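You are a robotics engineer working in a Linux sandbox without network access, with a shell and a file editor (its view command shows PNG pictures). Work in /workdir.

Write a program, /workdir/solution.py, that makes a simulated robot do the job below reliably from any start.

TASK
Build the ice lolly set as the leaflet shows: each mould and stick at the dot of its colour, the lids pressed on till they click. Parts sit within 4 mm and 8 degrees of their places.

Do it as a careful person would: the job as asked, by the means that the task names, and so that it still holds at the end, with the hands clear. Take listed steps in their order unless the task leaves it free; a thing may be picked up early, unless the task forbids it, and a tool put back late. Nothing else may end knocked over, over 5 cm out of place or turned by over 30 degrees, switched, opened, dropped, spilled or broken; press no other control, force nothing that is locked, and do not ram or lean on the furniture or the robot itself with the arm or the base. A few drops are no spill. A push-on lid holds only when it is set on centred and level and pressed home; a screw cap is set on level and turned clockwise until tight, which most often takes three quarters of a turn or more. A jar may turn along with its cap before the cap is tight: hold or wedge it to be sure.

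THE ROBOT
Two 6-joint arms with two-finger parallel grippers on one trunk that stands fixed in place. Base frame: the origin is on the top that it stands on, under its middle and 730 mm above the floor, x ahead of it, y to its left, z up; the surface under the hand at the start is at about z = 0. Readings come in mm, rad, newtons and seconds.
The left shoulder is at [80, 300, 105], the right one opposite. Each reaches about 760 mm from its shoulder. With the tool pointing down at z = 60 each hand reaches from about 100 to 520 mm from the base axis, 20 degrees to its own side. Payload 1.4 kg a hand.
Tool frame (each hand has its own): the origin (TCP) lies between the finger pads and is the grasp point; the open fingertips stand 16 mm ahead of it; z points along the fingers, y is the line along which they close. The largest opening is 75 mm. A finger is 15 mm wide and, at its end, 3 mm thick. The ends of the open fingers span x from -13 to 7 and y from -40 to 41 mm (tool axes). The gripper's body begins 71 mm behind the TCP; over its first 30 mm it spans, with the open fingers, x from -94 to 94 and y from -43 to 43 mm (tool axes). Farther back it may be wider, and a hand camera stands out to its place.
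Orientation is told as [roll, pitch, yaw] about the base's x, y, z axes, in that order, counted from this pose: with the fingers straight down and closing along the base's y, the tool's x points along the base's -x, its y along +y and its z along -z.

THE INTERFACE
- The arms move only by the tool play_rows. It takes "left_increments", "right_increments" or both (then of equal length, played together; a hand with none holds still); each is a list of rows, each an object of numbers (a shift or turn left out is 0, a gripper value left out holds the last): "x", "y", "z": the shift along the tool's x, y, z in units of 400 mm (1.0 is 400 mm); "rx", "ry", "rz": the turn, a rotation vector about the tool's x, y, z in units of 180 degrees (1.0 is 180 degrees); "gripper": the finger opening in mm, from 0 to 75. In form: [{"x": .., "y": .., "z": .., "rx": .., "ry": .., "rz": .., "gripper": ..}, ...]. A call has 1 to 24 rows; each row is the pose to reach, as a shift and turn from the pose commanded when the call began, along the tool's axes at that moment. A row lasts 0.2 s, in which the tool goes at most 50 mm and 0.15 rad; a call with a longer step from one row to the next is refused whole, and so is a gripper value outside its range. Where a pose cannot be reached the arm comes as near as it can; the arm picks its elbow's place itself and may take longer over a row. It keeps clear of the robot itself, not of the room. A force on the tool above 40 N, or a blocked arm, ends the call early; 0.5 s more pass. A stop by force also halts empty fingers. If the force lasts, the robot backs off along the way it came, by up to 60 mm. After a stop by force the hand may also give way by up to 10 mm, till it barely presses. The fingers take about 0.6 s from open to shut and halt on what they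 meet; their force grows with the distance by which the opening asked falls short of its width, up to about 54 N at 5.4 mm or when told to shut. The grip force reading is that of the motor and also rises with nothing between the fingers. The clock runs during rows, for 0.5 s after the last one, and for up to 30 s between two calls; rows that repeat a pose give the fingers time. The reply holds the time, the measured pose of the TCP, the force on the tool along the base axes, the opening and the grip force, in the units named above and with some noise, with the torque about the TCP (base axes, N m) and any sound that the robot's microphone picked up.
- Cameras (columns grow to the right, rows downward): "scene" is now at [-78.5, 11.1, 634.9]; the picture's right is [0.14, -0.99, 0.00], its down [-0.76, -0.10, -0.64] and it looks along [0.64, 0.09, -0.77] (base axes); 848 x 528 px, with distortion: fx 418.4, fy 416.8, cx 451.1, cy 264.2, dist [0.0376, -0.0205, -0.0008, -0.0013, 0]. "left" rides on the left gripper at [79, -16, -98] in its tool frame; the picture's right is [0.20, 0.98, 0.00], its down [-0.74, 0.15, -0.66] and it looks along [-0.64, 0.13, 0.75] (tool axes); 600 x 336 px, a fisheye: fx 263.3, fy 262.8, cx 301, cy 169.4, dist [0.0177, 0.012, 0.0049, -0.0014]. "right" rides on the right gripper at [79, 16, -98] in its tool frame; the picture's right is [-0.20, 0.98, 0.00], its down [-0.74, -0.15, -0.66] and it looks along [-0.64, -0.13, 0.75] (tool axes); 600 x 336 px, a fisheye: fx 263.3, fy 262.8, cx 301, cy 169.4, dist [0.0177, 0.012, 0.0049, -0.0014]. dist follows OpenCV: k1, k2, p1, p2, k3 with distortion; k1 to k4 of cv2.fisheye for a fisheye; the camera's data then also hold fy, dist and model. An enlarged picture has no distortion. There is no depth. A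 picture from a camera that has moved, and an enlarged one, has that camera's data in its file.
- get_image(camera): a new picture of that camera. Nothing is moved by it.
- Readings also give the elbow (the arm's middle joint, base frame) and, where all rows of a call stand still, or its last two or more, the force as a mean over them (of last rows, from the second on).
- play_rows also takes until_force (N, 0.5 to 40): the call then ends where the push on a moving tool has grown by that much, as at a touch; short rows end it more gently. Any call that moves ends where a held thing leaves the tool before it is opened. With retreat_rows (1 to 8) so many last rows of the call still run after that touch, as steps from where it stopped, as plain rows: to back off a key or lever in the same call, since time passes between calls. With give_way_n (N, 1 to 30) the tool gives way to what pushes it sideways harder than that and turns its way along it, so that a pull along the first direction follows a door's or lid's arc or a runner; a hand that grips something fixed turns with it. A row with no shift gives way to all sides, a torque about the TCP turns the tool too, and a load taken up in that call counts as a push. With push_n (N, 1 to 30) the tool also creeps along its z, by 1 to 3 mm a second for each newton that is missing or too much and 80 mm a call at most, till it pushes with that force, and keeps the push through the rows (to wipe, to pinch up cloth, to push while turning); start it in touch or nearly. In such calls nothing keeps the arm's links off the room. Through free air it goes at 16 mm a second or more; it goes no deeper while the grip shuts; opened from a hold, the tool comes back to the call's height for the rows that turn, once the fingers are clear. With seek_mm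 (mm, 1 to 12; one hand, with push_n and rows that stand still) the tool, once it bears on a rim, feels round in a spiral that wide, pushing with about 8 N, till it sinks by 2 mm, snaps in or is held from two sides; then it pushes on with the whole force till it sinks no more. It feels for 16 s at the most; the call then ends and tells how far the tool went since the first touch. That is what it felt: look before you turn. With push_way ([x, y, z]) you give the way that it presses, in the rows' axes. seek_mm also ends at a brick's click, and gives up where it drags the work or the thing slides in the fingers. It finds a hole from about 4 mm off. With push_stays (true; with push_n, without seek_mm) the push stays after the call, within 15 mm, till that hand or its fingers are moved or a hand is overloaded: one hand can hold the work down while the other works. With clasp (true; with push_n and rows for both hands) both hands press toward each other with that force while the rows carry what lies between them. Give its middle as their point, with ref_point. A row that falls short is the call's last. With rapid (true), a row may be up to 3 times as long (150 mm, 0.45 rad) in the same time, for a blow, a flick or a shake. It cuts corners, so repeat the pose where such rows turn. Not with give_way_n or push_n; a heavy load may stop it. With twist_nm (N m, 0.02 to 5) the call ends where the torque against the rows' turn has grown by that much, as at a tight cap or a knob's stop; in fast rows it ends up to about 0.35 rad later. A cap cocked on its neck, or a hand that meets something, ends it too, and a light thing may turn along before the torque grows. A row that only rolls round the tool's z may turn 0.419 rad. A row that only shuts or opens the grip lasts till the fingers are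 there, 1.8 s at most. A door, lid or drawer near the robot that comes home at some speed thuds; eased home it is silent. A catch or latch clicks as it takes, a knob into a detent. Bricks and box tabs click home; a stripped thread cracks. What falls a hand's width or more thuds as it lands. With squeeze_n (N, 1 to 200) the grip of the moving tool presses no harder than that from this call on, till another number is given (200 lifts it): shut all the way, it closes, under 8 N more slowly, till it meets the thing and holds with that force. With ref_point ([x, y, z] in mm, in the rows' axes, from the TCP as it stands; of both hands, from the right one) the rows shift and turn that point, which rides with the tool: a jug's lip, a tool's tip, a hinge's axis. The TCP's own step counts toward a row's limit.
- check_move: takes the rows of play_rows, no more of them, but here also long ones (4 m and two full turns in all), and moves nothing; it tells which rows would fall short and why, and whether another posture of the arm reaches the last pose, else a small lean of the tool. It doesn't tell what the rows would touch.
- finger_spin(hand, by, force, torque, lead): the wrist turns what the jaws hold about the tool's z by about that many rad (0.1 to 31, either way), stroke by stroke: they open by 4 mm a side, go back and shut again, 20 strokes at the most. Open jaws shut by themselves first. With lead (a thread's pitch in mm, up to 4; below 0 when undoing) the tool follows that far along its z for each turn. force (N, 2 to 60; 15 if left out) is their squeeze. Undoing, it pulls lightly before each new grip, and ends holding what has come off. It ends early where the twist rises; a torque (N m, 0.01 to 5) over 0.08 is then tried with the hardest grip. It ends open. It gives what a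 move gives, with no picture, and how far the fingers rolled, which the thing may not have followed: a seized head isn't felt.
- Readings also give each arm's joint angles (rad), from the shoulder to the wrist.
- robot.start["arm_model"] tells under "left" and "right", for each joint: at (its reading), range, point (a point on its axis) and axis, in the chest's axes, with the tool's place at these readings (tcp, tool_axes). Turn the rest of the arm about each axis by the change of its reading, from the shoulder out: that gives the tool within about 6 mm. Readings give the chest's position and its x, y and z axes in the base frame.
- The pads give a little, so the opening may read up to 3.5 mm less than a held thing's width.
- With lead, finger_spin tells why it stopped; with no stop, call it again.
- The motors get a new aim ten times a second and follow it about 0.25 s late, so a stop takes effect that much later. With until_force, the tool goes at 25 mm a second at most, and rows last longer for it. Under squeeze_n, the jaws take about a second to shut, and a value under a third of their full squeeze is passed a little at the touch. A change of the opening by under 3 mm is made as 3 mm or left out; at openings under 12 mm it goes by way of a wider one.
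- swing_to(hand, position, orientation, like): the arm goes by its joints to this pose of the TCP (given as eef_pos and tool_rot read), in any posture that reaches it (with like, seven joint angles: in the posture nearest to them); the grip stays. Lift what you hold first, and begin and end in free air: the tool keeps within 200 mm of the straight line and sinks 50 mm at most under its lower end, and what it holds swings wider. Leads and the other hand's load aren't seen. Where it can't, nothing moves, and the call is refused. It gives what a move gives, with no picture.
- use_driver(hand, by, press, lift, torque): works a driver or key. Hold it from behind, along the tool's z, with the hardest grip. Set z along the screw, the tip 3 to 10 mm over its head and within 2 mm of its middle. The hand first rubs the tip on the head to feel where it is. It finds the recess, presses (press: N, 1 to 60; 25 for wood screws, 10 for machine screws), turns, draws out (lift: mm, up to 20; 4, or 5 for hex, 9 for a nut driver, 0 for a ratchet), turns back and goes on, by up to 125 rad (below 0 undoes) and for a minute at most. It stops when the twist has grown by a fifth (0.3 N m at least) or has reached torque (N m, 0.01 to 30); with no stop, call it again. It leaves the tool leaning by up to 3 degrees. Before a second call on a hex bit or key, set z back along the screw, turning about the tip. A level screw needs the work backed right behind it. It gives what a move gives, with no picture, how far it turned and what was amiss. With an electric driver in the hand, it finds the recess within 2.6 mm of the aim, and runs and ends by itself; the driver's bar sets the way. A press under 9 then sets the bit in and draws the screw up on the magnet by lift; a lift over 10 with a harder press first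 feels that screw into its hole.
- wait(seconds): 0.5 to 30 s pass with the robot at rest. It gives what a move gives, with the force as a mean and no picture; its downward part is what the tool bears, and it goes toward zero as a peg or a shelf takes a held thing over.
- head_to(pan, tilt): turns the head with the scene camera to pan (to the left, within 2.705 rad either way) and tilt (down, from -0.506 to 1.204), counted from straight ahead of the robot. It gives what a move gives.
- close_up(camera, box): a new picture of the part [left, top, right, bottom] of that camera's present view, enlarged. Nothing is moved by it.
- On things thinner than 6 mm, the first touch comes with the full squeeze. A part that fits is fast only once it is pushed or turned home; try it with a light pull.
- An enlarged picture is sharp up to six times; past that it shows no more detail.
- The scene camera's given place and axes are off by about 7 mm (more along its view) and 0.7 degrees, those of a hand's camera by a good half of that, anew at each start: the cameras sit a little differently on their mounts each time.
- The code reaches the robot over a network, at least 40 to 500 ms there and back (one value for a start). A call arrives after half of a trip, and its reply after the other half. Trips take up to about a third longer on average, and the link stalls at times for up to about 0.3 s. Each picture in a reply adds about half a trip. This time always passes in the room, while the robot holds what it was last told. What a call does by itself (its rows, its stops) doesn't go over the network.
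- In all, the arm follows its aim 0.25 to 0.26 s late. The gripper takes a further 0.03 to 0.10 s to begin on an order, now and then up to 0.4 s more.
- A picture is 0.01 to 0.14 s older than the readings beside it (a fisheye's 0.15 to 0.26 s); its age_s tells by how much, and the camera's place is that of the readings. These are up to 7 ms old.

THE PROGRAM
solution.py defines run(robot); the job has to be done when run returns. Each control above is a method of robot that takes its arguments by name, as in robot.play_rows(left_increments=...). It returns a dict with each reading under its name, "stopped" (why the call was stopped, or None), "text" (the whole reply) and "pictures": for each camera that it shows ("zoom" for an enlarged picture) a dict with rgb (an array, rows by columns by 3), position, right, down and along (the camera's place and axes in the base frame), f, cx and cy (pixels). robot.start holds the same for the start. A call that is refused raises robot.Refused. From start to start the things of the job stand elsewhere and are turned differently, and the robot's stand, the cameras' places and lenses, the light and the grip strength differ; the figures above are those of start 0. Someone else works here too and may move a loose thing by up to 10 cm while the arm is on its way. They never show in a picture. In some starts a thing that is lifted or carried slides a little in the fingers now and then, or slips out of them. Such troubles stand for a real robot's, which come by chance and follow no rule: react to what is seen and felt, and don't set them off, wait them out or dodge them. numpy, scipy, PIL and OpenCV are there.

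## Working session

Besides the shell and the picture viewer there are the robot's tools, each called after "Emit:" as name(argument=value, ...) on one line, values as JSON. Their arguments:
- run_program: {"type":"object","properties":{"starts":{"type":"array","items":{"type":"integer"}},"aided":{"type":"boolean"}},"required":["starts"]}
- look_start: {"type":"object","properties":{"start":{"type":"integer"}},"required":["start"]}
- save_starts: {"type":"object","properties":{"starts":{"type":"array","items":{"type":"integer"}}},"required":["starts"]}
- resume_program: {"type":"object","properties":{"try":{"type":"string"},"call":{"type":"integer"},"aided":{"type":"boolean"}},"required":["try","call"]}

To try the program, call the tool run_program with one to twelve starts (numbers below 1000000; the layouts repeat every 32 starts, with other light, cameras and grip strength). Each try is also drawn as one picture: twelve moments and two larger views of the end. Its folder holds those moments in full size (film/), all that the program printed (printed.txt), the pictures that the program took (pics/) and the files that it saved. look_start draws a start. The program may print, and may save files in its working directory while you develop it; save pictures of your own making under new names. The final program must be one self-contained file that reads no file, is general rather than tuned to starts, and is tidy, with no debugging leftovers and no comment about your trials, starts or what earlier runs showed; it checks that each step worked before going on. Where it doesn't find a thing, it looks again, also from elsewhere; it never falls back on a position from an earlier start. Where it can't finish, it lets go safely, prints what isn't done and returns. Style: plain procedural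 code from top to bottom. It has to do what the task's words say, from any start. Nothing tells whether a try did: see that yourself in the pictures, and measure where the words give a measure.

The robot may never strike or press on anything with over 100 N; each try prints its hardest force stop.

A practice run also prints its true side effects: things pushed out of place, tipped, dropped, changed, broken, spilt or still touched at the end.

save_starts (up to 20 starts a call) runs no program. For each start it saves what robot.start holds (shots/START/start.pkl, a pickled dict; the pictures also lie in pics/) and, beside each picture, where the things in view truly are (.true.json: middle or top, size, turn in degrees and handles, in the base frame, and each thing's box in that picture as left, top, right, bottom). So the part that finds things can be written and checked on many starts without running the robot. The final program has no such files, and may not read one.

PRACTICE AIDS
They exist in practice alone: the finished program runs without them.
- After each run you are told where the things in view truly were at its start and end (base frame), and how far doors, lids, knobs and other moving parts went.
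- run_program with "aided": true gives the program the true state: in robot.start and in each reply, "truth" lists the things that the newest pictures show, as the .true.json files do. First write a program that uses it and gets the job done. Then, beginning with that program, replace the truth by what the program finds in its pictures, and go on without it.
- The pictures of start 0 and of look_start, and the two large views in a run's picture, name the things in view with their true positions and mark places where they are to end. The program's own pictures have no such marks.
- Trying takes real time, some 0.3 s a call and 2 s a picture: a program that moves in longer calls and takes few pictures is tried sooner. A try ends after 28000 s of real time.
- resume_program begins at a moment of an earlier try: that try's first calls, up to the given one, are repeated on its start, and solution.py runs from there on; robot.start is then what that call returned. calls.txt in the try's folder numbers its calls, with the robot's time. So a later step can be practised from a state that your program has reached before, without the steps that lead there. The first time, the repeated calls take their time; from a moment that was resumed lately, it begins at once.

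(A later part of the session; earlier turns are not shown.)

View /workdir/tmp/a.png

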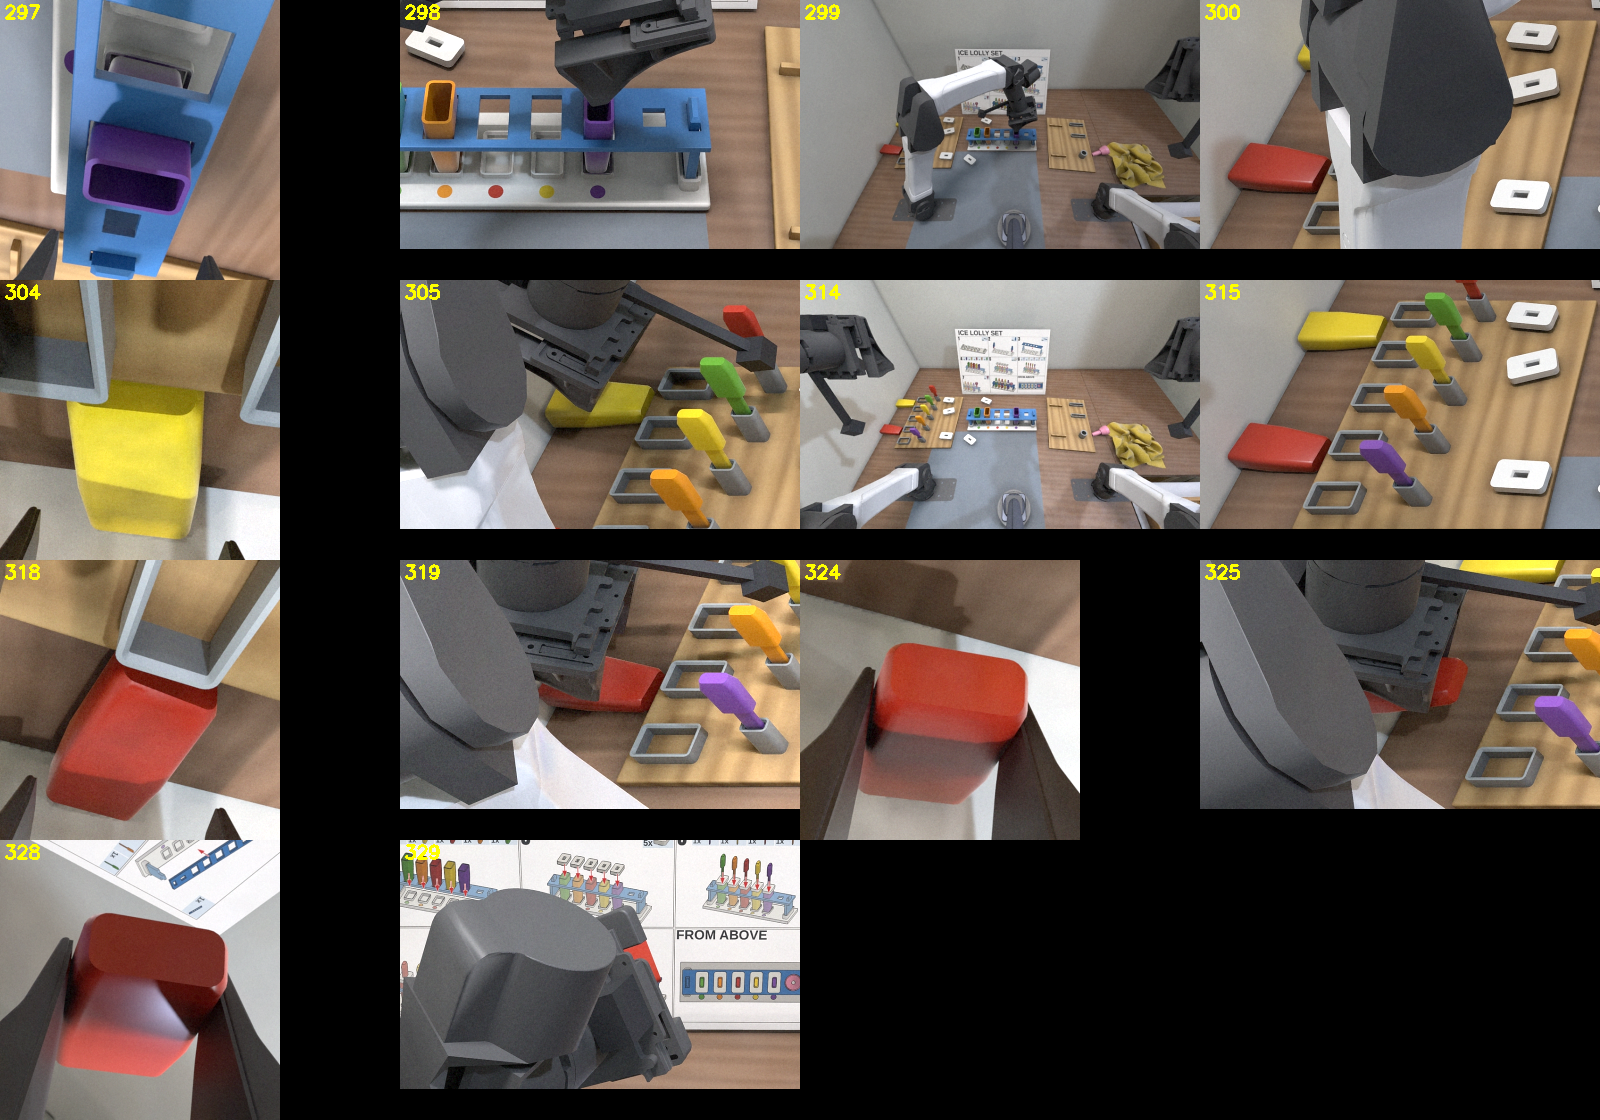

